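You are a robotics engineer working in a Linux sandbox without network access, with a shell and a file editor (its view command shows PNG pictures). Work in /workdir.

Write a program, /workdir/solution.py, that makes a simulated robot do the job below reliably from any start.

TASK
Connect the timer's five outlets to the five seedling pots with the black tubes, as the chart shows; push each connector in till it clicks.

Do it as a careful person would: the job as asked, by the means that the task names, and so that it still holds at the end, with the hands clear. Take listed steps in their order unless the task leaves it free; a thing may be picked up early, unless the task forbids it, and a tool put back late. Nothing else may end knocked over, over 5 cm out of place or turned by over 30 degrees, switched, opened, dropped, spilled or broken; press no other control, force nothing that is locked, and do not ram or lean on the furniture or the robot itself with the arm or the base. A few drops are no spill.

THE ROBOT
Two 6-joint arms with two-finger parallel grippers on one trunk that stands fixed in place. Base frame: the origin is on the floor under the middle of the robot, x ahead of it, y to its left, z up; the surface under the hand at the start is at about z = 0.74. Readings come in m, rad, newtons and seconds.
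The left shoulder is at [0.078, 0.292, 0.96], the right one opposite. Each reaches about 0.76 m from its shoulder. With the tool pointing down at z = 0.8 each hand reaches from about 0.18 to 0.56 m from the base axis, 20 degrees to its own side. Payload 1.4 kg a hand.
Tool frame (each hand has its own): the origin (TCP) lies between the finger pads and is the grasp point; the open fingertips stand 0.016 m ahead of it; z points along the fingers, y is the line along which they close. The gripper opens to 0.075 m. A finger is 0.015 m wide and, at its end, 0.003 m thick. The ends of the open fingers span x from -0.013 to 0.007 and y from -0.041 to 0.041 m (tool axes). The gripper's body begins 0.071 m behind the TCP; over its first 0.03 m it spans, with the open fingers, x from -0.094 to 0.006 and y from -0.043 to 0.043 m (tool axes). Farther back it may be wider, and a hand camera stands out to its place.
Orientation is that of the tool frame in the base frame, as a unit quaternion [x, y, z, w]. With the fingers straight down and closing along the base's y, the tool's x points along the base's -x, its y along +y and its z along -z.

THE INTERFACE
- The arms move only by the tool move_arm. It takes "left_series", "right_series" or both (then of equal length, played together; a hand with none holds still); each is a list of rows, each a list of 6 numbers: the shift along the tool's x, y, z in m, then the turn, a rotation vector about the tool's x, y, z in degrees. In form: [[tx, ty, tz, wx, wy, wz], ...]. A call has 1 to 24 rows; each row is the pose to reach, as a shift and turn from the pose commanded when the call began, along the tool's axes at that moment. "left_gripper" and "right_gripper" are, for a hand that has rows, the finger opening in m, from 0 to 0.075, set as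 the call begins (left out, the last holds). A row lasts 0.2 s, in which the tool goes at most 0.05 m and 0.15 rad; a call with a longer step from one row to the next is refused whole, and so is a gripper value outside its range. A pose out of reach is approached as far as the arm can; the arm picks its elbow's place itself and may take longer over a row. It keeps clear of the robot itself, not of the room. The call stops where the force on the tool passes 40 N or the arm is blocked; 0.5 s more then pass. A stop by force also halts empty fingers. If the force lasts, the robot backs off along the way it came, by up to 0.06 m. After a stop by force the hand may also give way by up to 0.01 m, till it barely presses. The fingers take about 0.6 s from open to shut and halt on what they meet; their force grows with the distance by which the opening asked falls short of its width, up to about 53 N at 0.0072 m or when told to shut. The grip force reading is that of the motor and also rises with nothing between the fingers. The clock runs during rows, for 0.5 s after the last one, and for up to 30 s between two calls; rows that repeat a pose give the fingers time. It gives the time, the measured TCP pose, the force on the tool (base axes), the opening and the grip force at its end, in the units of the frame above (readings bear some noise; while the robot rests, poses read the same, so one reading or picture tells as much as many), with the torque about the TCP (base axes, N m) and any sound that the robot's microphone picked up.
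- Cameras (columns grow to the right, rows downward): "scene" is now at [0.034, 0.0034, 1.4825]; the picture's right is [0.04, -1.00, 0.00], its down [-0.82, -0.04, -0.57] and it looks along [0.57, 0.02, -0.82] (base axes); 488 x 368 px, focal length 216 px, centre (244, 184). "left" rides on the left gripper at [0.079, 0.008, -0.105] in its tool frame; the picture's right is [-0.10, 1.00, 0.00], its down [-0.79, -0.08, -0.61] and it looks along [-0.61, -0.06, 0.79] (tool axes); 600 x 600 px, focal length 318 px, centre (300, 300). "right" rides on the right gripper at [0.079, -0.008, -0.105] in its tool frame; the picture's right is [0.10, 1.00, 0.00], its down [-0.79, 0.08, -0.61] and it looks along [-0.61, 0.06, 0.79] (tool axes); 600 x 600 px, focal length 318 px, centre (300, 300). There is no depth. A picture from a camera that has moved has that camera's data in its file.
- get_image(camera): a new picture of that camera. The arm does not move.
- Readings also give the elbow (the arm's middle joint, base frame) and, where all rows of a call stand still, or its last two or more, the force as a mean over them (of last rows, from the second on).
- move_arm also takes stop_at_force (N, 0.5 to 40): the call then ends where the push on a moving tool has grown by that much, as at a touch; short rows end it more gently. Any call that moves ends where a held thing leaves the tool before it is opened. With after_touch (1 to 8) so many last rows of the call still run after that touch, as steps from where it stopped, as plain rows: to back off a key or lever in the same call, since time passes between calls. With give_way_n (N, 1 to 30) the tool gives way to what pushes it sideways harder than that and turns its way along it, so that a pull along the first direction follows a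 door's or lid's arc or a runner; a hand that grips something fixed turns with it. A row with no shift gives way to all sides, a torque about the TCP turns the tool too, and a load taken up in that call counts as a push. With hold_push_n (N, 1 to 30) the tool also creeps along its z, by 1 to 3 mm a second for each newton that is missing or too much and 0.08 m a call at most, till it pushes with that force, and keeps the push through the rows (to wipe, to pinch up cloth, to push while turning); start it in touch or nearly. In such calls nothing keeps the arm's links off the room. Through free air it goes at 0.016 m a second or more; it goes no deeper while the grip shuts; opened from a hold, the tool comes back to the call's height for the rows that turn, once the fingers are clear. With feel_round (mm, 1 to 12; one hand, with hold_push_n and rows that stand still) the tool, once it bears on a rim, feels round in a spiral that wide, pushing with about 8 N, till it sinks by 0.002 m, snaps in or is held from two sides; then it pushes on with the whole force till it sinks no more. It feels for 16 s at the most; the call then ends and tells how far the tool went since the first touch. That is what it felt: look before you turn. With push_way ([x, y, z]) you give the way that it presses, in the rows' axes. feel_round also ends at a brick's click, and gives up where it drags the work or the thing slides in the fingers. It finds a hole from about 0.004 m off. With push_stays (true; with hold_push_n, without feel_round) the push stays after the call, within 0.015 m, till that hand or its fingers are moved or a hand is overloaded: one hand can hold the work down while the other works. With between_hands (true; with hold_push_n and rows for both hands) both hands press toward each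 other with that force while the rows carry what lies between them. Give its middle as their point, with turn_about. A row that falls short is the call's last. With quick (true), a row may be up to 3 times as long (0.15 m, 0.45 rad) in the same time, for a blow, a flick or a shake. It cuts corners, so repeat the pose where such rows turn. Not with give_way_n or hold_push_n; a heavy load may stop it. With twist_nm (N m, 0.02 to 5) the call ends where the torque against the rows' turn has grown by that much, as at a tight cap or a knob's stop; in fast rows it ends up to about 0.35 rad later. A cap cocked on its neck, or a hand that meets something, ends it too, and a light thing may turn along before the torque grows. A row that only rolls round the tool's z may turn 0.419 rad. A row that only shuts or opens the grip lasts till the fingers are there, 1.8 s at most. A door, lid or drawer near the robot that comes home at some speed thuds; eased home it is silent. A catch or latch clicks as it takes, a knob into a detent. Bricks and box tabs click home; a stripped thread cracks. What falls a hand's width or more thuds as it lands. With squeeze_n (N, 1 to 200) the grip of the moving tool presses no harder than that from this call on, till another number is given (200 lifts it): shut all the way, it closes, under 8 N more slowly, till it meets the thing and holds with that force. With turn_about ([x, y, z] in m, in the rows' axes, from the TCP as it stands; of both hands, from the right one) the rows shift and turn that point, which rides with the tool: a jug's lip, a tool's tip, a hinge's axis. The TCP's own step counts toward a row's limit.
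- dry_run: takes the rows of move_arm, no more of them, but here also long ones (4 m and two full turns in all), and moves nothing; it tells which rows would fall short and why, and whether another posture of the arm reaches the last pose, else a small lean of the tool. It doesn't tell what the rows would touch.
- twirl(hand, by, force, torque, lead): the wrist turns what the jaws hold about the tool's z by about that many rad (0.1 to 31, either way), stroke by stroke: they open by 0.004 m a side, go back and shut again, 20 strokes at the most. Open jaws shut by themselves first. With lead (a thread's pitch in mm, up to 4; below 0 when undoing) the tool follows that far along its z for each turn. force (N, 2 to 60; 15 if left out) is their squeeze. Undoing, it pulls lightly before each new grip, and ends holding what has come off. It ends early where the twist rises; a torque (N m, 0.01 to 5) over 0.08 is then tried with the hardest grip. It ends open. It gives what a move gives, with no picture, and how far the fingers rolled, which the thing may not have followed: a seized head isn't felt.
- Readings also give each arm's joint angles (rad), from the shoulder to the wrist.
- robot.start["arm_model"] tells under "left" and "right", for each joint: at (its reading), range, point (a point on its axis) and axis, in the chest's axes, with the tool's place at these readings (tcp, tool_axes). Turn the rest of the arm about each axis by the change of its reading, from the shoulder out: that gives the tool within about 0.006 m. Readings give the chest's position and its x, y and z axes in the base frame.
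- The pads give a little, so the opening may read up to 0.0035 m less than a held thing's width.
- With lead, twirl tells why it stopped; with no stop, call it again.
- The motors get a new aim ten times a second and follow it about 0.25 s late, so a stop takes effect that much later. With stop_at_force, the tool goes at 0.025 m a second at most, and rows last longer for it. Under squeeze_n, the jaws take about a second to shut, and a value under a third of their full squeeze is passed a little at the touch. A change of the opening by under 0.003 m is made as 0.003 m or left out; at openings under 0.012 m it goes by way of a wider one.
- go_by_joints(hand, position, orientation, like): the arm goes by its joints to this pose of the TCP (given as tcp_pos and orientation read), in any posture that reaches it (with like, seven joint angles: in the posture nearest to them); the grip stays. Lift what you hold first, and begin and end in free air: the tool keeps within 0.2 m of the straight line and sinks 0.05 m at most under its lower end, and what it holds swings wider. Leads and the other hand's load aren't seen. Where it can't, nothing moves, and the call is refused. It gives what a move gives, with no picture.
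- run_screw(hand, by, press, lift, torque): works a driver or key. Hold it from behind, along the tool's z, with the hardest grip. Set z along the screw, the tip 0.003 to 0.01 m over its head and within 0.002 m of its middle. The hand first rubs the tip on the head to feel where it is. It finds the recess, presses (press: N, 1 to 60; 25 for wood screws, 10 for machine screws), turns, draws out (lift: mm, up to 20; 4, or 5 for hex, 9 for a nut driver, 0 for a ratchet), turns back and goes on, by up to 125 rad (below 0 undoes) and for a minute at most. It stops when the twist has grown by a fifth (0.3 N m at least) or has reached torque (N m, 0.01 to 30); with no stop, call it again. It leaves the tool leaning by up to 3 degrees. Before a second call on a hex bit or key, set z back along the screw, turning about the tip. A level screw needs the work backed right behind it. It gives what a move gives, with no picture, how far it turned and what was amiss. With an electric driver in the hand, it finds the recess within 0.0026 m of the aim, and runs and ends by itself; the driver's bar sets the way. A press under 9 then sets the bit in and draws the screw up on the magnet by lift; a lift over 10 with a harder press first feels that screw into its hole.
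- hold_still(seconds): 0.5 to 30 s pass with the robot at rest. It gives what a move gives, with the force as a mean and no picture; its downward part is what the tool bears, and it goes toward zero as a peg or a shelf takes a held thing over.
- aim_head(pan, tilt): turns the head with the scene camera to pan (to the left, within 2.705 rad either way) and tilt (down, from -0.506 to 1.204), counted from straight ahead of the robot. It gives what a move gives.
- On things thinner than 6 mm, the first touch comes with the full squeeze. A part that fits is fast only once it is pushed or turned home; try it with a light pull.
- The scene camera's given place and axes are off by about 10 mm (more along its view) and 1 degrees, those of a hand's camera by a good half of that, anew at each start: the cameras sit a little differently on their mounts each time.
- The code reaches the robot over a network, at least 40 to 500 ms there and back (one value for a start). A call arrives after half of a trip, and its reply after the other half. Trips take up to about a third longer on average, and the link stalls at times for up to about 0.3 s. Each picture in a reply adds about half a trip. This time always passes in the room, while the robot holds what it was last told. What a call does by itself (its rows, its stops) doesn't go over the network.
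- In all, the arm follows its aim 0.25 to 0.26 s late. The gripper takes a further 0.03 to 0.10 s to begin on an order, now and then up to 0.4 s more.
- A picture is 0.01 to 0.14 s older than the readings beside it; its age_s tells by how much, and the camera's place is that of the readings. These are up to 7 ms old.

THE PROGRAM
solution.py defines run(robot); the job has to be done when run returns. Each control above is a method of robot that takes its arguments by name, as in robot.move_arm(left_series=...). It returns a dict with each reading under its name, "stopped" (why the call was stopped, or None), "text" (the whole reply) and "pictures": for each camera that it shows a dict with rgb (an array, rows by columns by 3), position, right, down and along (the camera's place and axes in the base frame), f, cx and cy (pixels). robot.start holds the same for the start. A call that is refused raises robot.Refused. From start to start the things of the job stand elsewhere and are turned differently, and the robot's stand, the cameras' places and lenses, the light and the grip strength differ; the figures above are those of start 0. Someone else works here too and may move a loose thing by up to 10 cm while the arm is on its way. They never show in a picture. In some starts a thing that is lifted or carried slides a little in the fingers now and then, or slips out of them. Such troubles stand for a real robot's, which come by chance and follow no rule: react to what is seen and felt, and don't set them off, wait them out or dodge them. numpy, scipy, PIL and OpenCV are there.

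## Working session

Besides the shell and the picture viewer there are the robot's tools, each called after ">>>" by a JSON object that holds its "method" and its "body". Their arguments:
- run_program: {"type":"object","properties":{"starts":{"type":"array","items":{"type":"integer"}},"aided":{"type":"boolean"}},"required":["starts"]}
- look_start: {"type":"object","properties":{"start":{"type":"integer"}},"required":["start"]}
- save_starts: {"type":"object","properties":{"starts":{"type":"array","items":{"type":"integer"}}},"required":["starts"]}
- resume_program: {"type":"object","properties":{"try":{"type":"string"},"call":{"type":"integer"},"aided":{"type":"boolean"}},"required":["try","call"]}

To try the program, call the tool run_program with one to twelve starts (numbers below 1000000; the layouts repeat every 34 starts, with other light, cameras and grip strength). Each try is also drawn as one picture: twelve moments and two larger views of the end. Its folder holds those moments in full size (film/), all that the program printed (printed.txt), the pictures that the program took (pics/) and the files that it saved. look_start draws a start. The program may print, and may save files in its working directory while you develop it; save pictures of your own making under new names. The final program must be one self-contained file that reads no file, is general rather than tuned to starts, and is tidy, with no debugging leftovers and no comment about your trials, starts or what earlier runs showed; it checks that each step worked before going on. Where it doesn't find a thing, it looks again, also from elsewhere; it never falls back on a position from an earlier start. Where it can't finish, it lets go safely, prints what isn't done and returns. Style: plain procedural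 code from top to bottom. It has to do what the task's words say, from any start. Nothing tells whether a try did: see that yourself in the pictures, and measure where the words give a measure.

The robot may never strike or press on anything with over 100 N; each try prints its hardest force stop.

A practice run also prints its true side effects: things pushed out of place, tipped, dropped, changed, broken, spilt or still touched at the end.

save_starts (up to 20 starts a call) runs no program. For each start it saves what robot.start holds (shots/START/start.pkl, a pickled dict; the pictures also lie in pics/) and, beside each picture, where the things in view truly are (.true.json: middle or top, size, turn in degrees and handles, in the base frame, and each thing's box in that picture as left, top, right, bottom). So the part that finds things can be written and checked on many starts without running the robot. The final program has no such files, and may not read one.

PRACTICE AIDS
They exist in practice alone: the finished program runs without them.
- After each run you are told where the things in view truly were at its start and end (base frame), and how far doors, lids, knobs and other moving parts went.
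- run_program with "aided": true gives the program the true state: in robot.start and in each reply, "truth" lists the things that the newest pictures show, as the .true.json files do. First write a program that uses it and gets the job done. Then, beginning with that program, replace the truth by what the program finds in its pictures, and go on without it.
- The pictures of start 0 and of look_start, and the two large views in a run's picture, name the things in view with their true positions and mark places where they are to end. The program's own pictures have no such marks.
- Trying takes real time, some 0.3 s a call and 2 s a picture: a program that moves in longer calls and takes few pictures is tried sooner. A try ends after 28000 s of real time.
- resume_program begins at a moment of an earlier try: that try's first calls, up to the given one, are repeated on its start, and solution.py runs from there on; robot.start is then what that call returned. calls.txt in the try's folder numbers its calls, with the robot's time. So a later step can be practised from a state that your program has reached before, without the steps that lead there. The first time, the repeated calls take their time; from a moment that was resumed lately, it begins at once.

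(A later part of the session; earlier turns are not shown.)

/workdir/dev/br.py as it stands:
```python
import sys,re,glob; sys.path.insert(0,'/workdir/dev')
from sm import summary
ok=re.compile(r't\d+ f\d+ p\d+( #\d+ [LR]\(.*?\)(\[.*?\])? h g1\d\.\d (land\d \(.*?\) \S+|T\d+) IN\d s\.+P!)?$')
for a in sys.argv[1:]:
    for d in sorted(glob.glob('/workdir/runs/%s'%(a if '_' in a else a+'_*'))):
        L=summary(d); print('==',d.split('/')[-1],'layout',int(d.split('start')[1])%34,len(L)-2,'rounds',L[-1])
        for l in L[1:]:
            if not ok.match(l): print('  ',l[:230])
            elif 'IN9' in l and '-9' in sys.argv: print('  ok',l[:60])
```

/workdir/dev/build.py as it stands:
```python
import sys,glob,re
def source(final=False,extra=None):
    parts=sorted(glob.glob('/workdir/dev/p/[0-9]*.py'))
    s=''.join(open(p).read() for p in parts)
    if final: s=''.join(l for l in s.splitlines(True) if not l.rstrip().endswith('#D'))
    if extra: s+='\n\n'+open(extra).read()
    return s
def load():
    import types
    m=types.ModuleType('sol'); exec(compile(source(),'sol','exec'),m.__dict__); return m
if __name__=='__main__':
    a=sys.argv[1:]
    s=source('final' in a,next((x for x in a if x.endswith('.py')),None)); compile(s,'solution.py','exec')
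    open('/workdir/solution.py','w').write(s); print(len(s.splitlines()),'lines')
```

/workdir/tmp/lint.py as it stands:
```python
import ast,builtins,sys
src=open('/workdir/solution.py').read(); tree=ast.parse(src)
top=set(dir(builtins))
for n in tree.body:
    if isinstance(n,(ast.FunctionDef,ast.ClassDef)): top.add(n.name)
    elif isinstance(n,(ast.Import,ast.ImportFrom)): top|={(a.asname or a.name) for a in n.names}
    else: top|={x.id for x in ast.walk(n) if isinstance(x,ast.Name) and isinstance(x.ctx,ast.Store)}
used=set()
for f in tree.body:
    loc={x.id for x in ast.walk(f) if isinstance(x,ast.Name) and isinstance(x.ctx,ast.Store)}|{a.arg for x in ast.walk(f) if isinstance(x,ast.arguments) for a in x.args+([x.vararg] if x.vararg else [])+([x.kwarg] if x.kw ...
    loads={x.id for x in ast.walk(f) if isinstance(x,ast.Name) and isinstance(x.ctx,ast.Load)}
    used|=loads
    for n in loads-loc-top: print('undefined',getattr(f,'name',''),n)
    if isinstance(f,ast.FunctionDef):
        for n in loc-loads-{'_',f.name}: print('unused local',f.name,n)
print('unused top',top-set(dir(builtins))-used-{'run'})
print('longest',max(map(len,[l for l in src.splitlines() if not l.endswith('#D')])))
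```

>>> {"method": "run_program", "body": {"starts": [264,298,332,366,239,273,258,244,246,262,241,267]}}

```text
start 264: the program ran to its end; ended at 751 s after 448 calls; force stops 0; side effects: none; picture: runs/046_start264/film.png
truly, at the start (base frame, m): drip tube middle [0.316, -0.036, 0.744]; tube connector middle [0.305, 0.218, 0.746], turned 4.0 degrees; tube connector middle [0.318, -0.289, 0.746], turned -177.0 degrees; drip tube middle [0.325, 0.032, 0.744]; tube connector middle [0.312, 0.285, 0.746], turned 3.0 degrees; tube connector middle [0.339, -0.22, 0.747], turned -172.0 degrees; drip tube middle [0.37, 0.004, 0.743]; tube connector middle [0.375, 0.258, 0.746], turned -1.0 degrees; tube connector middle [0.365, -0.25, 0.746], turned 179.0 degrees; drip tube middle [0.42, 0.052, 0.743]; tube connector middle [0.423, 0.306, 0.746], turned -1.0 degrees; tube connector middle [0.417, -0.202, 0.746], turned 179.0 degrees; drip tube middle [0.465, -0.033, 0.743]; tube connector middle [0.474, 0.221, 0.746], turned -2.0 degrees; tube connector middle [0.456, -0.286, 0.746], turned 178.0 degrees; brown sampler box lid flap middle [0.445, 0.563, 0.741], turned to 0.0 degrees (shut 90.0, open 0.0)
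truly, at the end (base frame, m): drip tube middle [0.373, -0.092, 0.767]; tube connector middle [0.492, -0.21, 0.808], turned -90.0 degrees; tube connector middle [0.492, 0.04, 0.776], turned -90.0 degrees; drip tube middle [0.368, 0.192, 0.771]; tube connector middle [0.492, 0.076, 0.776], turned -90.0 degrees; tube connector middle [0.492, 0.29, 0.808], turned -90.0 degrees; drip tube middle [0.374, -0.171, 0.772]; tube connector middle [0.492, -0.032, 0.776], turned -90.0 degrees; drip tube middle [0.369, 0.118, 0.765]; tube connector middle [0.492, 0.004, 0.776], turned -90.0 degrees; tube connector middle [0.492, 0.205, 0.808], turned -90.0 degrees; drip tube middle [0.377, -0.03, 0.763]; tube connector middle [0.492, 0.112, 0.776], turned -90.0 degrees; tube connector middle [0.492, -0.125, 0.808], turned -90.0 degrees; brown sampler box lid flap middle [0.445, 0.563, 0.741], turned to -0.0 degrees (shut 90.0, open 0.0); brown sampler box right lid wing middle [0.349, 0.661, 0.741], turned to 0.0 degrees (shut 90.0, open 0.0)
truly, parts that move: brown sampler box lid flap turns from 90 (shut) to 0 (open) degrees: 0 at the start, 0 to 0 on the way, -0 at the end; brown sampler box right lid wing turns from 90 (shut) to 0 (open) degrees: 0 at the start, 0 to 0 on the way, 0 at the end; brown sampler box lid turns from 90 (shut) to 0 (open) degrees: 0 at the start, 0 to 0 on the way, -0 at the end; brown sampler box right back ear turns from 90 (shut) to 0 (open) degrees: 0 at the start, 0 to 0 on the way, 0 at the end; brown sampler box left lid wing turns from 90 (shut) to 0 (open) degrees: 0 at the start, 0 to 0 on the way, 0 at the end; brown sampler box back wall turns from 90 (shut) to 0 (open) degrees: -0 at the start, -0 to -0 on the way, 0 at the end
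All five outlets are connected as the chart shows.
plugged 10 time 747.8

start 298: the program ran to its end; ended at 816 s after 498 calls; force stops 0; side effects: none; picture: runs/046_start298/film.png
truly, at the start (base frame, m): drip tube middle [0.316, -0.036, 0.744]; tube connector middle [0.305, 0.218, 0.746], turned 4.0 degrees; tube connector middle [0.318, -0.289, 0.746], turned -177.0 degrees; drip tube middle [0.325, 0.032, 0.744]; tube connector middle [0.312, 0.285, 0.746], turned 3.0 degrees; tube connector middle [0.339, -0.22, 0.747], turned -172.0 degrees; drip tube middle [0.37, 0.004, 0.743]; tube connector middle [0.375, 0.258, 0.746], turned -1.0 degrees; tube connector middle [0.365, -0.25, 0.746], turned 179.0 degrees; drip tube middle [0.42, 0.052, 0.743]; tube connector middle [0.423, 0.306, 0.746], turned -1.0 degrees; tube connector middle [0.417, -0.202, 0.746], turned 179.0 degrees; drip tube middle [0.465, -0.033, 0.743]; tube connector middle [0.474, 0.221, 0.746], turned -2.0 degrees; tube connector middle [0.456, -0.286, 0.746], turned 178.0 degrees
truly, at the end (base frame, m): drip tube middle [0.374, -0.094, 0.767]; tube connector middle [0.492, -0.21, 0.808], turned -90.0 degrees; tube connector middle [0.492, 0.04, 0.776], turned -90.0 degrees; drip tube middle [0.376, -0.026, 0.763]; tube connector middle [0.492, 0.112, 0.776], turned -90.0 degrees; tube connector middle [0.492, -0.125, 0.808], turned -90.0 degrees; drip tube middle [0.374, -0.172, 0.772]; tube connector middle [0.492, -0.295, 0.808], turned -90.0 degrees; tube connector middle [0.492, -0.032, 0.776], turned -90.0 degrees; drip tube middle [0.368, 0.111, 0.765]; tube connector middle [0.492, 0.004, 0.775], turned -90.0 degrees; tube connector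 middle [0.492, 0.205, 0.808], turned -90.0 degrees; drip tube middle [0.369, 0.192, 0.771]; tube connector middle [0.492, 0.076, 0.776], turned -90.0 degrees; tube connector middle [0.492, 0.29, 0.808], turned -90.0 degrees; brown sampler box lid flap middle [0.445, 0.563, 0.741], turned to -0.0 degrees (shut 90.0, open 0.0)
truly, parts that move: brown sampler box lid flap turns from 90 (shut) to 0 (open) degrees: 0 at the start, 0 to 0 on the way, -0 at the end; brown sampler box right lid wing turns from 90 (shut) to 0 (open) degrees: 0 at the start, 0 to 0 on the way, 0 at the end; brown sampler box lid turns from 90 (shut) to 0 (open) degrees: 0 at the start, 0 to 0 on the way, 0 at the end; brown sampler box right back ear turns from 90 (shut) to 0 (open) degrees: 0 at the start, 0 to 0 on the way, 0 at the end; brown sampler box left lid wing turns from 90 (shut) to 0 (open) degrees: 0 at the start, 0 to 0 on the way, 0 at the end; brown sampler box back wall turns from 90 (shut) to 0 (open) degrees: -0 at the start, -0 to -0 on the way, -0 at the end
All five outlets are connected as the chart shows.
plugged 10 time 812.6

start 332: the program ran to its end; ended at 942 s after 482 calls; force stops 0; side effects: none; picture: runs/046_start332/film.png
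truly, at the start (base frame, m): drip tube middle [0.316, -0.035, 0.744]; tube connector middle [0.305, 0.218, 0.746], turned 4.0 degrees; tube connector middle [0.318, -0.289, 0.746], turned -177.0 degrees; drip tube middle [0.325, 0.032, 0.744]; tube connector middle [0.312, 0.285, 0.746], turned 3.0 degrees; tube connector middle [0.339, -0.22, 0.747], turned -172.0 degrees; drip tube middle [0.37, 0.004, 0.743]; tube connector middle [0.375, 0.258, 0.746], turned -1.0 degrees; tube connector middle [0.365, -0.25, 0.746], turned 179.0 degrees; drip tube middle [0.42, 0.052, 0.743]; tube connector middle [0.423, 0.306, 0.746], turned -1.0 degrees; tube connector middle [0.417, -0.202, 0.746], turned 179.0 degrees; drip tube middle [0.465, -0.032, 0.743]; tube connector middle [0.474, 0.221, 0.746], turned -2.0 degrees; tube connector middle [0.456, -0.286, 0.746], turned 178.0 degrees
truly, at the end (base frame, m): drip tube middle [0.374, -0.169, 0.771]; tube connector middle [0.492, -0.295, 0.808], turned -90.0 degrees; tube connector middle [0.492, -0.032, 0.776], turned -90.0 degrees; drip tube middle [0.415, 0.128, 0.764]; tube connector middle [0.492, 0.004, 0.776], turned -90.0 degrees; tube connector middle [0.492, 0.205, 0.809], turned -90.0 degrees; drip tube middle [0.373, -0.096, 0.767]; tube connector middle [0.492, -0.21, 0.808], turned -90.0 degrees; tube connector middle [0.492, 0.04, 0.776], turned -90.0 degrees; drip tube middle [0.377, -0.029, 0.762]; tube connector middle [0.492, 0.112, 0.775], turned -90.0 degrees; tube connector middle [0.492, -0.125, 0.808], turned -90.0 degrees; drip tube middle [0.37, 0.193, 0.767]; tube connector middle [0.492, 0.076, 0.776], turned -90.0 degrees; tube connector middle [0.492, 0.29, 0.808], turned -90.0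 degrees; brown sampler box lid flap middle [0.445, 0.563, 0.742], turned to -0.0 degrees (shut 90.0, open 0.0)
truly, parts that move: brown sampler box lid flap turns from 90 (shut) to 0 (open) degrees: 0 at the start, 0 to 0 on the way, -0 at the end; brown sampler box back wall turns from 90 (shut) to 0 (open) degrees: -0 at the start, -0 to -0 on the way, -0 at the end; brown sampler box lid turns from 90 (shut) to 0 (open) degrees: -0 at the start, -0 to -0 on the way, 0 at the end
All five outlets are connected as the chart shows.
plugged 10 time 938.0

start 366: the program ran to its end; ended at 792 s after 493 calls; force stops 0; side effects: none; picture: runs/046_start366/film.png
truly, at the start (base frame, m): drip tube middle [0.316, -0.036, 0.744]; tube connector middle [0.305, 0.218, 0.746], turned 4.0 degrees; tube connector middle [0.318, -0.289, 0.746], turned -177.0 degrees; drip tube middle [0.325, 0.032, 0.744]; tube connector middle [0.312, 0.285, 0.746], turned 3.0 degrees; tube connector middle [0.339, -0.22, 0.747], turned -172.0 degrees; drip tube middle [0.37, 0.004, 0.743]; tube connector middle [0.375, 0.258, 0.746], turned -1.0 degrees; tube connector middle [0.365, -0.25, 0.746], turned 179.0 degrees; drip tube middle [0.42, 0.052, 0.743]; tube connector middle [0.423, 0.306, 0.746], turned -1.0 degrees; tube connector middle [0.417, -0.202, 0.746], turned 179.0 degrees; drip tube middle [0.465, -0.033, 0.743]; tube connector middle [0.474, 0.221, 0.746], turned -2.0 degrees; tube connector middle [0.456, -0.286, 0.746], turned 178.0 degrees; brown sampler box lid flap middle [0.445, 0.563, 0.741], turned to 0.0 degrees (shut 90.0, open 0.0)
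truly, at the end (base frame, m): drip tube middle [0.373, -0.094, 0.768]; tube connector middle [0.492, -0.21, 0.808], turned -90.0 degrees; tube connector middle [0.492, 0.04, 0.776], turned -90.0 degrees; drip tube middle [0.368, 0.193, 0.771]; tube connector middle [0.492, 0.076, 0.776], turned -90.0 degrees; tube connector middle [0.492, 0.29, 0.808], turned -90.0 degrees; drip tube middle [0.374, -0.172, 0.772]; tube connector middle [0.492, -0.032, 0.776], turned -90.0 degrees; drip tube middle [0.369, 0.112, 0.765]; tube connector middle [0.492, 0.004, 0.776], turned -90.0 degrees; tube connector middle [0.492, 0.205, 0.808], turned -90.0 degrees; drip tube middle [0.376, -0.029, 0.764]; tube connector middle [0.492, 0.112, 0.776], turned -90.0 degrees; tube connector middle [0.492, -0.125, 0.808], turned -90.0 degrees; brown sampler box lid flap middle [0.445, 0.563, 0.741], turned to -0.0 degrees (shut 90.0, open 0.0); brown sampler box right lid wing middle [0.349, 0.661, 0.742], turned to 0.0 degrees (shut 90.0, open 0.0)
truly, parts that move: brown sampler box lid flap turns from 90 (shut) to 0 (open) degrees: 0 at the start, 0 to 0 on the way, -0 at the end; brown sampler box right lid wing turns from 90 (shut) to 0 (open) degrees: 0 at the start, 0 to 0 on the way, 0 at the end; brown sampler box lid turns from 90 (shut) to 0 (open) degrees: 0 at the start, 0 to 0 on the way, 0 at the end; brown sampler box right back ear turns from 90 (shut) to 0 (open) degrees: 0 at the start, 0 to 0 on the way, 0 at the end; brown sampler box left lid wing turns from 90 (shut) to 0 (open) degrees: 0 at the start, 0 to 0 on the way, 0 at the end; brown sampler box back wall turns from 90 (shut) to 0 (open) degrees: -0 at the start, -0 to -0 on the way, -0 at the end
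All five outlets are connected as the chart shows.
plugged 10 time 789.0

start 239: the program ran to its end; ended at 874 s after 495 calls; force stops 0; side effects: none; picture: runs/046_start239/film.png
truly, at the start (base frame, m): drip tube middle [0.31, -0.089, 0.747]; tube connector middle [0.316, 0.164, 0.746], turned -4.0 degrees; tube connector middle [0.339, -0.34, 0.746], turned -171.0 degrees; drip tube middle [0.329, 0.01, 0.744]; tube connector middle [0.276, 0.258, 0.746], turned 8.0 degrees; tube connector middle [0.395, -0.236, 0.746], turned -165.0 degrees; drip tube middle [0.34, -0.03, 0.744]; tube connector middle [0.35, 0.224, 0.746], turned -1.0 degrees; tube connector middle [0.313, -0.281, 0.747], turned 169.0 degrees; drip tube middle [0.474, -0.091, 0.743]; tube connector middle [0.47, 0.163, 0.746], turned 1.0 degrees; tube connector middle [0.479, -0.345, 0.746], turned -179.0 degrees; drip tube middle [0.439, -0.001, 0.743]; tube connector middle [0.467, 0.251, 0.746], turned -6.0 degrees; tube connector middle [0.412, -0.254, 0.746], turned 173.0 degrees; brown sampler box lid flap middle [0.445, 0.563, 0.741], turned to 0.0 degrees (shut 90.0, open 0.0)
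truly, at the end (base frame, m): drip tube middle [0.373, -0.091, 0.768]; tube connector middle [0.492, -0.21, 0.808], turned -91.0 degrees; tube connector middle [0.492, 0.04, 0.775], turned -91.0 degrees; drip tube middle [0.368, 0.118, 0.765]; tube connector middle [0.492, 0.004, 0.775], turned -90.0 degrees; tube connector middle [0.492, 0.205, 0.808], turned -90.0 degrees; drip tube middle [0.373, -0.17, 0.774]; tube connector middle [0.492, -0.295, 0.808], turned -91.0 degrees; tube connector middle [0.492, -0.032, 0.776], turned -90.0 degrees; drip tube middle [0.368, 0.192, 0.772]; tube connector middle [0.492, 0.076, 0.776], turned -90.0 degrees; tube connector middle [0.492, 0.29, 0.808], turned -90.0 degrees; drip tube middle [0.375, -0.028, 0.764]; tube connector middle [0.492, 0.112, 0.776], turned -90.0 degrees; tube connector middle [0.492, -0.125, 0.808], turned -90.0 degrees; brown sampler box lid flap middle [0.445, 0.563, 0.741], turned to -0.0 degrees (shut 90.0, open 0.0)
truly, parts that move: brown sampler box lid flap turns from 90 (shut) to 0 (open) degrees: 0 at the start, 0 to 0 on the way, -0 at the end; brown sampler box right lid wing turns from 90 (shut) to 0 (open) degrees: 0 at the start, 0 to 0 on the way, 0 at the end; brown sampler box lid turns from 90 (shut) to 0 (open) degrees: 0 at the start, 0 to 0 on the way, -0 at the end; brown sampler box right back ear turns from 90 (shut) to 0 (open) degrees: 0 at the start, 0 to 0 on the way, 0 at the end; brown sampler box back wall turns from 90 (shut) to 0 (open) degrees: -0 at the start, -0 to -0 on the way, -0 at the end
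All five outlets are connected as the chart shows.
plugged 10 time 869.5

start 273: the program ran to its end; ended at 1016 s after 555 calls; force stops 0; side effects: none; picture: runs/046_start273/film.png
truly, at the start (base frame, m): drip tube middle [0.31, -0.089, 0.747]; tube connector middle [0.316, 0.164, 0.746], turned -4.0 degrees; tube connector middle [0.339, -0.34, 0.746], turned -171.0 degrees; drip tube middle [0.329, 0.01, 0.744]; tube connector middle [0.276, 0.258, 0.746], turned 8.0 degrees; tube connector middle [0.395, -0.236, 0.746], turned -165.0 degrees; drip tube middle [0.34, -0.03, 0.744]; tube connector middle [0.35, 0.224, 0.746], turned -1.0 degrees; tube connector middle [0.313, -0.281, 0.747], turned 169.0 degrees; drip tube middle [0.474, -0.091, 0.743]; tube connector middle [0.47, 0.163, 0.746], turned 1.0 degrees; tube connector middle [0.479, -0.345, 0.746], turned -179.0 degrees; drip tube middle [0.439, -0.001, 0.743]; tube connector middle [0.467, 0.251, 0.746], turned -6.0 degrees; tube connector middle [0.412, -0.254, 0.746], turned 173.0 degrees
truly, at the end (base frame, m): drip tube middle [0.374, -0.091, 0.767]; tube connector middle [0.492, -0.21, 0.808], turned -90.0 degrees; tube connector middle [0.492, 0.04, 0.775], turned -90.0 degrees; drip tube middle [0.407, 0.123, 0.764]; tube connector middle [0.492, 0.004, 0.775], turned -90.0 degrees; tube connector middle [0.492, 0.205, 0.809], turned -90.0 degrees; drip tube middle [0.374, -0.171, 0.772]; tube connector middle [0.492, -0.295, 0.808], turned -90.0 degrees; tube connector middle [0.492, -0.032, 0.776], turned -90.0 degrees; drip tube middle [0.381, -0.035, 0.763]; tube connector middle [0.492, 0.112, 0.776], turned -91.0 degrees; tube connector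 middle [0.492, -0.125, 0.808], turned -90.0 degrees; drip tube middle [0.371, 0.198, 0.769]; tube connector middle [0.492, 0.076, 0.775], turned -94.0 degrees; tube connector middle [0.492, 0.29, 0.808], turned -92.0 degrees; brown sampler box lid flap middle [0.445, 0.563, 0.741], turned to -0.0 degrees (shut 90.0, open 0.0)
truly, parts that move: brown sampler box right lid wing turns from 90 (shut) to 0 (open) degrees: 0 at the start, 0 to 0 on the way, 0 at the end; brown sampler box lid flap turns from 90 (shut) to 0 (open) degrees: 0 at the start, 0 to 0 on the way, -0 at the end; brown sampler box lid turns from 90 (shut) to 0 (open) degrees: 0 at the start, 0 to 0 on the way, -0 at the end; brown sampler box back wall turns from 90 (shut) to 0 (open) degrees: 0 at the start, 0 to 0 on the way, 0 at the end
All five outlets are connected as the chart shows.
plugged 10 time 1011.8

start 258: the program ran to its end; ended at 1119 s after 566 calls; force stops 0; side effects: none; picture: runs/046_start258/film.png
truly, at the start (base frame, m): drip tube middle [0.285, -0.086, 0.744]; tube connector middle [0.242, 0.164, 0.746], turned 7.0 degrees; tube connector middle [0.334, -0.335, 0.746], turned -170.0 degrees; drip tube middle [0.289, 0.043, 0.743]; tube connector middle [0.298, 0.296, 0.746], turned 3.0 degrees; tube connector middle [0.257, -0.209, 0.746], turned 173.0 degrees; drip tube middle [0.298, -0.062, 0.743]; tube connector middle [0.336, 0.19, 0.746], turned -8.0 degrees; tube connector middle [0.261, -0.313, 0.746], turned 172.0 degrees; drip tube middle [0.416, 0.081, 0.743]; tube connector middle [0.411, 0.335, 0.746], turned 1.0 degrees; tube connector middle [0.421, -0.172, 0.746], turned -179.0 degrees; drip tube middle [0.375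, 0.009, 0.743]; tube connector middle [0.379, 0.263, 0.746], turned -1.0 degrees; tube connector middle [0.372, -0.245, 0.746], turned 179.0 degrees
truly, at the end (base frame, m): drip tube middle [0.324, -0.169, 0.772]; tube connector middle [0.442, -0.295, 0.808], turned -90.0 degrees; tube connector middle [0.442, -0.032, 0.776], turned -90.0 degrees; drip tube middle [0.319, 0.199, 0.766]; tube connector middle [0.442, 0.076, 0.775], turned -90.0 degrees; tube connector middle [0.442, 0.29, 0.808], turned -90.0 degrees; drip tube middle [0.323, -0.096, 0.767]; tube connector middle [0.442, -0.21, 0.808], turned -90.0 degrees; tube connector middle [0.442, 0.04, 0.775], turned -90.0 degrees; drip tube middle [0.341, 0.104, 0.769]; tube connector middle [0.442, 0.004, 0.776], turned -89.0 degrees; tube connector middle [0.442, 0.205, 0.808], turned -90.0 degrees; drip tube middle [0.327, -0.027, 0.765]; tube connector middle [0.442, -0.125, 0.808], turned -90.0 degrees; tube connector middle [0.442, 0.112, 0.776], turned -91.0 degrees; brown sampler box lid flap middle [0.395, 0.563, 0.741], turned to -0.0 degrees (shut 90.0, open 0.0)
truly, parts that move: brown sampler box lid flap turns from 90 (shut) to 0 (open) degrees: 0 at the start, 0 to 0 on the way, -0 at the end; brown sampler box right lid wing turns from 90 (shut) to 0 (open) degrees: 0 at the start, 0 to 0 on the way, 0 at the end; brown sampler box lid turns from 90 (shut) to 0 (open) degrees: 0 at the start, 0 to 0 on the way, 0 at the end; brown sampler box left lid wing turns from 90 (shut) to 0 (open) degrees: 0 at the start, 0 to 0 on the way, 0 at the end; brown sampler box back wall turns from 90 (shut) to 0 (open) degrees: -0 at the start, -0 to -0 on the way, -0 at the end
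All five outlets are connected as the chart shows.
plugged 10 time 1113.7

start 244: the program ran to its end; ended at 924 s after 483 calls; force stops 0; side effects: none; picture: runs/046_start244/film.png
truly, at the start (base frame, m): drip tube middle [0.233, 0.135, 0.743]; tube connector middle [0.247, 0.389, 0.746], turned -3.0 degrees; tube connector middle [0.219, -0.119, 0.746], turned 177.0 degrees; drip tube middle [0.296, 0.095, 0.743]; tube connector middle [0.335, 0.346, 0.746], turned -8.0 degrees; tube connector middle [0.259, -0.156, 0.746], turned 172.0 degrees; drip tube middle [0.298, 0.001, 0.744]; tube connector middle [0.263, 0.25, 0.746], turned 20.0 degrees; tube connector middle [0.293, -0.252, 0.746], turned 178.0 degrees; drip tube middle [0.358, -0.017, 0.743]; tube connector middle [0.369, 0.236, 0.746], turned -2.0 degrees; tube connector middle [0.347, -0.271, 0.746], turned 177.0 degrees; drip tube middle [0.409, 0.149, 0.743]; tube connector middle [0.4, 0.402, 0.746], turned 2.0 degrees; tube connector middle [0.419, -0.105, 0.746], turned -178.0 degrees
truly, at the end (base frame, m): drip tube middle [0.32, 0.174, 0.765]; tube connector middle [0.442, 0.054, 0.775], turned -90.0 degrees; tube connector middle [0.442, 0.255, 0.808], turned -90.0 degrees; drip tube middle [0.324, -0.12, 0.771]; tube connector middle [0.442, -0.245, 0.808], turned -90.0 degrees; tube connector middle [0.442, 0.018, 0.776], turned -89.0 degrees; drip tube middle [0.318, 0.242, 0.77]; tube connector middle [0.442, 0.126, 0.776], turned -91.0 degrees; tube connector middle [0.442, 0.34, 0.808], turned -90.0 degrees; drip tube middle [0.324, -0.048, 0.768]; tube connector middle [0.442, -0.16, 0.808], turned -90.0 degrees; tube connector middle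 [0.442, 0.09, 0.776], turned -90.0 degrees; drip tube middle [0.325, 0.022, 0.763]; tube connector middle [0.442, 0.162, 0.776], turned -90.0 degrees; tube connector middle [0.442, -0.075, 0.808], turned -89.0 degrees; brown sampler box lid flap middle [0.395, 0.613, 0.741], turned to -0.0 degrees (shut 90.0, open 0.0)
truly, parts that move: brown sampler box lid flap turns from 90 (shut) to 0 (open) degrees: 0 at the start, 0 to 0 on the way, -0 at the end; brown sampler box right lid wing turns from 90 (shut) to 0 (open) degrees: 0 at the start, 0 to 0 on the way, 0 at the end; brown sampler box lid turns from 90 (shut) to 0 (open) degrees: 0 at the start, 0 to 0 on the way, -0 at the end; brown sampler box back wall turns from 90 (shut) to 0 (open) degrees: -0 at the start, -0 to -0 on the way, -0 at the end
A connector has slipped out of the right hand.
All five outlets are connected as the chart shows.
plugged 10 time 919.0

start 246: the program ran to its end; ended at 877 s after 544 calls; force stops 0; side effects: none; picture: runs/046_start246/film.png
truly, at the start (base frame, m): drip tube middle [0.283, -0.052, 0.743]; tube connector middle [0.287, 0.202, 0.746], turned -1.0 degrees; tube connector middle [0.279, -0.306, 0.746], turned 179.0 degrees; drip tube middle [0.376, 0.067, 0.744]; tube connector middle [0.446, 0.311, 0.746], turned -12.0 degrees; tube connector middle [0.311, -0.177, 0.746], turned 171.0 degrees; drip tube middle [0.374, -0.077, 0.745]; tube connector middle [0.272, 0.148, 0.747], turned 39.0 degrees; tube connector middle [0.402, -0.325, 0.746], turned 178.0 degrees; drip tube middle [0.402, 0.022, 0.743]; tube connector middle [0.373, 0.274, 0.746], turned 7.0 degrees; tube connector middle [0.427, -0.231, 0.746],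 turned -174.0 degrees; drip tube middle [0.457, -0.033, 0.743]; tube connector middle [0.445, 0.221, 0.746], turned 1.0 degrees; tube connector middle [0.473, -0.286, 0.746], turned -176.0 degrees
truly, at the end (base frame, m): drip tube middle [0.368, 0.142, 0.773]; tube connector middle [0.492, 0.026, 0.776], turned -91.0 degrees; tube connector middle [0.492, 0.24, 0.808], turned -90.0 degrees; drip tube middle [0.37, 0.078, 0.766]; tube connector middle [0.492, -0.046, 0.775], turned -90.0 degrees; tube connector middle [0.492, 0.155, 0.808], turned -91.0 degrees; drip tube middle [0.374, -0.222, 0.77]; tube connector middle [0.492, -0.345, 0.808], turned -90.0 degrees; tube connector middle [0.492, -0.082, 0.776], turned -90.0 degrees; drip tube middle [0.374, -0.148, 0.767]; tube connector middle [0.492, -0.26, 0.808], turned -90.0 degrees; tube connector middle [0.492, -0.01, 0.776], turned -90.0 degrees; drip tube middle [0.375, -0.074, 0.764]; tube connector middle [0.492, -0.175, 0.808], turned -89.0 degrees; tube connector middle [0.492, 0.062, 0.776], turned -91.0 degrees; brown sampler box right lid wing middle [0.349, 0.611, 0.742], turned to 0.0 degrees (shut 90.0, open 0.0)
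truly, parts that move: brown sampler box right lid wing turns from 90 (shut) to 0 (open) degrees: 0 at the start, 0 to 0 on the way, 0 at the end; brown sampler box lid flap turns from 90 (shut) to 0 (open) degrees: 0 at the start, 0 to 0 on the way, -0 at the end; brown sampler box back wall turns from 90 (shut) to 0 (open) degrees: -0 at the start, -0 to -0 on the way, 0 at the end
All five outlets are connected as the chart shows.
plugged 10 time 873.4

start 262: the program ran to its end; ended at 790 s after 483 calls; force stops 0; side effects: none; picture: runs/046_start262/film.png
truly, at the start (base frame, m): drip tube middle [0.259, 0.016, 0.744]; tube connector middle [0.239, 0.267, 0.746], turned -1.0 degrees; tube connector middle [0.293, -0.235, 0.746], turned -172.0 degrees; drip tube middle [0.313, 0.186, 0.743]; tube connector middle [0.32, 0.439, 0.746], turned -3.0 degrees; tube connector middle [0.298, -0.067, 0.746], turned 175.0 degrees; drip tube middle [0.267, 0.115, 0.744]; tube connector middle [0.349, 0.354, 0.746], turned 156.0 degrees; tube connector middle [0.211, -0.132, 0.747], turned -9.0 degrees; drip tube middle [0.405, 0.23, 0.744]; tube connector middle [0.441, 0.479, 0.746], turned 1.0 degrees; tube connector middle [0.364, -0.019, 0.746], turned 178.0 degrees; drip tube middle [0.395, 0.088, 0.743]; tube connector middle [0.39, 0.341, 0.746], turned 0.0 degrees; tube connector middle [0.392, -0.167, 0.746], turned 179.0 degrees; chart middle [0.663, 0.038, 0.873], turned -93.0 degrees
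truly, at the end (base frame, m): drip tube middle [0.324, -0.069, 0.771]; tube connector middle [0.442, -0.195, 0.808], turned -90.0 degrees; tube connector middle [0.442, 0.068, 0.776], turned -90.0 degrees; drip tube middle [0.318, 0.218, 0.767]; tube connector middle [0.442, 0.104, 0.776], turned -90.0 degrees; tube connector middle [0.442, 0.305, 0.808], turned -90.0 degrees; drip tube middle [0.319, 0.294, 0.774]; tube connector middle [0.442, 0.176, 0.776], turned 90.0 degrees; tube connector middle [0.442, 0.39, 0.807], turned 90.0 degrees; drip tube middle [0.326, 0.072, 0.764]; tube connector middle [0.442, 0.212, 0.776], turned -90.0 degrees; tube connector middle [0.442, -0.025, 0.808], turned -90.0 degrees; drip tube middle [0.324, 0.004, 0.766]; tube connector middle [0.442, 0.14, 0.775], turned -90.0 degrees; tube connector middle [0.442, -0.11, 0.808], turned -90.0 degrees; brown sampler box lid flap middle [0.395, 0.663, 0.741], turned to -0.0 degrees (shut 90.0, open 0.0)
truly, parts that move: brown sampler box lid flap turns from 90 (shut) to 0 (open) degrees: 0 at the start, 0 to 0 on the way, -0 at the end; brown sampler box lid turns from 90 (shut) to 0 (open) degrees: 0 at the start, 0 to 0 on the way, 0 at the end
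All five outlets are connected as the chart shows.
plugged 10 time 786.4

start 241: the program ran to its end; ended at 919 s after 491 calls; force stops 0; side effects: none; picture: runs/046_start241/film.png
truly, at the start (base frame, m): drip tube middle [0.271, 0.004, 0.743]; tube connector middle [0.274, 0.258, 0.746], turned -1.0 degrees; tube connector middle [0.269, -0.25, 0.746], turned 179.0 degrees; drip tube middle [0.414, 0.146, 0.743]; tube connector middle [0.437, 0.397, 0.746], turned -6.0 degrees; tube connector middle [0.361, -0.1, 0.746], turned 163.0 degrees; drip tube middle [0.338, 0.022, 0.743]; tube connector middle [0.312, 0.274, 0.746], turned 6.0 degrees; tube connector middle [0.365, -0.231, 0.746], turned -174.0 degrees; drip tube middle [0.405, 0.056, 0.744]; tube connector middle [0.416, 0.309, 0.746], turned -8.0 degrees; tube connector middle [0.402, -0.198, 0.746], turned 178.0 degrees; drip tube middle [0.436, -0.023, 0.743]; tube connector middle [0.436, 0.23, 0.746], turned 4.0 degrees; tube connector middle [0.436, -0.277, 0.746], turned -179.0 degrees
truly, at the end (base frame, m): drip tube middle [0.37, 0.174, 0.765]; tube connector middle [0.492, 0.054, 0.776], turned -90.0 degrees; tube connector middle [0.492, 0.255, 0.808], turned -90.0 degrees; drip tube middle [0.377, 0.021, 0.762]; tube connector middle [0.492, 0.162, 0.776], turned -90.0 degrees; tube connector middle [0.492, -0.075, 0.808], turned -90.0 degrees; drip tube middle [0.368, 0.241, 0.771]; tube connector middle [0.492, 0.126, 0.776], turned -90.0 degrees; tube connector middle [0.492, 0.34, 0.808], turned -90.0 degrees; drip tube middle [0.374, -0.122, 0.771]; tube connector middle [0.492, -0.245, 0.808], turned -90.0 degrees; tube connector middle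 [0.492, 0.018, 0.775], turned -89.0 degrees; drip tube middle [0.375, -0.049, 0.767]; tube connector middle [0.492, -0.16, 0.808], turned -90.0 degrees; tube connector middle [0.492, 0.09, 0.776], turned -90.0 degrees; brown sampler box lid flap middle [0.445, 0.613, 0.741], turned to -0.0 degrees (shut 90.0, open 0.0)
truly, parts that move: brown sampler box lid flap turns from 90 (shut) to 0 (open) degrees: 0 at the start, 0 to 0 on the way, -0 at the end; brown sampler box lid turns from 90 (shut) to 0 (open) degrees: 0 at the start, 0 to 0 on the way, -0 at the end
All five outlets are connected as the chart shows.
plugged 10 time 914.5

start 267: the program ran to its end; ended at 822 s after 486 calls; force stops 0; side effects: none; picture: runs/046_start267/film.png
truly, at the start (base frame, m): drip tube middle [0.305, 0.018, 0.743]; tube connector middle [0.293, 0.272, 0.746], turned 3.0 degrees; tube connector middle [0.317, -0.236, 0.746], turned -177.0 degrees; drip tube middle [0.347, 0.172, 0.743]; tube connector middle [0.371, 0.424, 0.746], turned -4.0 degrees; tube connector middle [0.323, -0.08, 0.746], turned 180.0 degrees; drip tube middle [0.345, 0.096, 0.744]; tube connector middle [0.307, 0.346, 0.746], turned 4.0 degrees; tube connector middle [0.372, -0.156, 0.746], turned 178.0 degrees; drip tube middle [0.443, 0.174, 0.746]; tube connector middle [0.471, 0.425, 0.746], turned 2.0 degrees; tube connector middle [0.41, -0.077, 0.746], turned 178.0 degrees; drip tube middle [0.428, 0.037, 0.743]; tube connector middle [0.434, 0.291, 0.746], turned -2.0 degrees; tube connector middle [0.423, -0.217, 0.746], turned 179.0 degrees
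truly, at the end (base frame, m): drip tube middle [0.368, 0.293, 0.771]; tube connector middle [0.492, 0.176, 0.776], turned -90.0 degrees; tube connector middle [0.492, 0.39, 0.808], turned -90.0 degrees; drip tube middle [0.369, 0.222, 0.767]; tube connector middle [0.492, 0.104, 0.776], turned -90.0 degrees; tube connector middle [0.492, 0.305, 0.808], turned -90.0 degrees; drip tube middle [0.374, 0.004, 0.767]; tube connector middle [0.492, 0.14, 0.776], turned -90.0 degrees; tube connector middle [0.492, -0.11, 0.808], turned -90.0 degrees; drip tube middle [0.382, 0.061, 0.764]; tube connector middle [0.492, 0.212, 0.776], turned -87.0 degrees; tube connector middle [0.492, -0.025, 0.807], turned -94.0 degrees; drip tube middle [0.374, -0.072, 0.772]; tube connector middle [0.492, -0.195, 0.808], turned -90.0 degrees; tube connector middle [0.492, 0.068, 0.775], turned -90.0 degrees; brown sampler box lid flap middle [0.445, 0.663, 0.741], turned to -0.0 degrees (shut 90.0, open 0.0)
truly, parts that move: brown sampler box lid flap turns from 90 (shut) to 0 (open) degrees: 0 at the start, 0 to 0 on the way, -0 at the end; brown sampler box right lid wing turns from 90 (shut) to 0 (open) degrees: 0 at the start, 0 to 0 on the way, 0 at the end; brown sampler box lid turns from 90 (shut) to 0 (open) degrees: 0 at the start, 0 to 0 on the way, 0 at the end; brown sampler box left lid wing turns from 90 (shut) to 0 (open) degrees: 0 at the start, 0 to 0 on the way, 0 at the end; brown sampler box back wall turns from 90 (shut) to 0 (open) degrees: 0 at the start, 0 to 0 on the way, 0 at the end; brown sampler box right back ear turns from 90 (shut) to 0 (open) degrees: 0 at the start, 0 to 0 on the way, 0 at the end
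All five outlets are connected as the chart shows.
plugged 10 time 818.4
```

```bash
cd /workdir && grep -h PIN runs/046_*/log.txt | head -30; python3 dev/br.py 046 | tail -40
```

```text
   PIN (-148 189 -0 y78 c0.16) True
   PIN (-139 -320 -0 y-82 c0.10) True
   PIN (-102 -315 -0 y-93 c0.06) True
   PIN (-100 -316 -0 y-91 c0.06) True
   PIN (-121 -375 -0 y-77 c0.11) True
   PIN (-162 -375 -0 y-81 c0.03) True
   PIN (-188 -376 -0 y-85 c0.01) True
   PIN (-218 179 0 y119 c0.38) True
   PIN (-187 -329 -0 y-86 c0.06) True
   PIN (-187 -329 0 y-87 c0.04) True
   PIN (-187 -329 -0 y-88 c0.05) True
   t560 f3 p7 #266 R(-113 -391 y-71 c0.11) h g10.9 UNFIT(-9.5 0.0 -1.2 0.73) lay(-71 -375 y-80)
   t591 f3 p7 #283 R(-70 -373 y-63 c0.11) h g12.5 T529 lay(-116 -490 y-92)
   t632 f2 p7! | UNPLUG right 2 call 305 g12.5 pull10 <315:pop> pull16 land2 (-155 -380) -380.0 IN2 s...P!
   t877 f0 p10 | PRESS left 5 call 421 g12.5P! | PRESS left 6 call 433 g12.5P! | PRESS left 0 call 445 g12.5P! | PRESS left 1 call 457 g12.5P! | PRESS right 9 call 470 g12.5P! | PRESS right 8 call 482 g12.5P! | PRESS right 7 call 494
   t1086 f0 p10 | PRESS right 8 call 549 g12.5P!
== 046_start262 layout 24 12 rounds t786 f0 p10
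   t39 f10 p0 #28 L(-13 339 y92 c0.05)[200 36 0] h g12.4 lay(-112 361 y100)
   t394 f4 p6 #224 L(-125 221 y70 c0.11) h g12.6 land1 (-140 416) 456.2 #234 R(-162 -375 y-81 c0.03)[0 12 0] h g12.6 IN1 s......P!
   t627 f0 p10 | PRESS left 5 call 357 g12.6P! | PRESS left 6 call 369 g12.6P! | PRESS left 0 call 381 g12.6P! | PRESS left 1 call 393 g12.6P! | PRESS left 2 call 405 g12.6P! | PRESS right 9 call 418 g12.6P! | PRESS right 8 call 430 
== 046_start264 layout 26 11 rounds t747 f0 p10
   t528 f1 p9 #290 R(-100 -347 y-30 c0.02) h g12.5 T499 IN9 s...P! CLOSE 9 1.0
   t579 f0 p10 | PRESS left 5 call 320 g12.5P! | PRESS left 6 call 332 g12.5P! | PRESS left 0 call 344 g10.9P! | PRESS left 1 call 356 g12.5P! | PRESS right 9 call 369 g12.5P! | PRESS right 8 call 381 g12.5P! | PRESS right 7 call 393
== 046_start267 layout 29 11 rounds t818 f0 p10
   t276 f6 p4 #151 L(-134 284 y87 c0.05) h g12.4 land3 (-125 344) 383.8 #161 R(-188 -376 y-85 c0.01) h g12.4 IN3 s...P!
   t461 f3 p7 #251 L(-140 401 y64 c0.03) h g12.4 T496 IN5 s.....P s...........P!
   t654 f0 p10 | PRESS left 5 call 359 g12.4P! | PRESS left 6 call 371 g12.4P! | PRESS left 0 call 383 g12.2P! | PRESS left 1 call 395 g12.4P! | PRESS left 2 call 407 g12.4P! | PRESS left 3 call 419 g12.4P! | PRESS right 9 call 433 g
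== 046_start273 layout 1 14 rounds t1011 f0 p10
   t44 f10 p0 #28 L(-37 210 y84 c0.09)[0 36 -10] h g12.2 land0 (-140 -308) -307.6 IN0 UNFIT(0.6 -0.4 -7.6 0.66) lay(-119 272 y88)
   t292 f7 p3 #144 L(-103 356 y83 c0.07) h g12.6 T501 IN6 s...PP <168:blocked>P ASTRAY s...... s..P!
   t506 f4 p6 #256 R(-170 -377 y-79 c0.03) h g12.2 land2 (-125 -380) -380.0 #266 L(-218 179 y119 c0.38)[180 36 0] h g12.2 IN2 s..........P!
   t605 f3 p7 #305 R(-152 -320 y-91 c0.08) h g12.6 T526 lay(-104 -495 y-92)
   t802 f0 p10 | PRESS left 5 call 412 g12.2P! | PRESS left 6 call 424 g12.2P! | PRESS left 0 call 436 g10.8P! | PRESS left 1 call 448 g12.2P! | PRESS right 9 call 461 g12.6P! | PRESS right 8 call 473 g12.2P! | PRESS right 7 call 485
   t983 f0 p10 | PRESS left 0 call 537 g10.8P!
== 046_start298 layout 26 13 rounds t812 f0 p10
   t38 f10 p0 #28 L(-30 180 y89 c0.07)[-15 36 -10] h g12.0 land0 (-110 -308) -347.6 IN0 UNFIT(-0.2 0.6 -4.2 0.73) lay(-123 273 y92)
   t94 f10 p0 #53 L(-193 244 y93 c0.05) h g12.5 land0 (-110 -308) -347.6 #63 R(-187 -329 y-86 c0.06) h g12.5 IN0 s...P!
   t280 f6 p3! #153 L(-87 356 y76 c0.10) h g12.5 T500 IN6 s...P!
   t632 f0 p10 | PRESS left 5 call 355 g12.5P! | PRESS left 6 call 367 g12.5P! | PRESS left 0 call 379 g12.5P! | PRESS left 1 call 391 g12.5P! | PRESS right 9 call 404 g12.5P! | PRESS right 8 call 416 g12.5P! | PRESS right 7 call 428
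   t790 f0 p10 | PRESS right 9 call 481 g12.5P!
== 046_start332 layout 26 12 rounds t938 f0 p10
   t47 f10 p0 #28 L(-30 180 y88 c0.05)[-15 36 -10] h g12.0 land0 (-110 -308) -347.6 IN0 UNFIT(-0.1 0.2 -4.4 0.79) lay(-123 272 y92)
   t111 f10 p0 #53 L(-82 266 y90 c0.05) h g12.5 land0 (-110 -308) -347.6 IN0 s...P!P!
   t243 f8 p2 #113 L(-192 245 y94 c0.04) h g12.5 land3 (-155 344) 383.8 #123 R(-187 -329 y-87 c0.04) h g12.5 IN3 s...P!
   t386 f5 p4! #181 R(-143 -283 y-74 c0.06) h g12.5 land2 (-110 -380) -380.0 HOIST IN2 s....P!
   t741 f0 p10 | PRESS left 5 call 356 g12.5P! | PRESS left 6 call 368 g12.5P! | PRESS left 0 call 380 g12.5P! | PRESS left 1 call 392 g12.5P! | PRESS right 9 call 405 g12.5P! | PRESS right 8 call 417 g12.5P! | PRESS right 7 call 429
== 046_start366 layout 26 13 rounds t789 f0 p10
   t249 f6 p4 #145 L(-193 246 y93 c0.06) h g12.5 land1 (-140 416) 456.2 #155 R(-187 -329 y-88 c0.05) h g12.5 IN1 s...P!
   t428 f3 p7 #243 R(-104 -358 y-71 c0.06) h g12.5 T497 IN8 UNFIT(-0.3 0.0 4.6 0.65) lay(-54 -372 y-78)
   t608 f0 p10 | PRESS left 5 call 350 g12.5P! | PRESS left 6 call 362 g12.5P! | PRESS left 0 call 374 g11.0P! | PRESS left 1 call 386 g12.5P! | PRESS right 9 call 399 g12.5P! | PRESS right 8 call 411 g12.5P! | PRESS right 7 call 423
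   t766 f0 p10 | PRESS right 9 call 476 g12.5P!
```

```bash
cd /workdir && python3 dev/build.py final && python3 tmp/lint.py; wc -l solution.py; grep -n -i -E "#D|pickle|truth|open\(|note\(|imwrite|\.save|trial|start [0-9]" solution.py | head; cp solution.py tmp/final_v12.py; cp -r dev/p dev/p_v12
```

```text
1473 lines
unused top set()
longest 120
1473 solution.py
```

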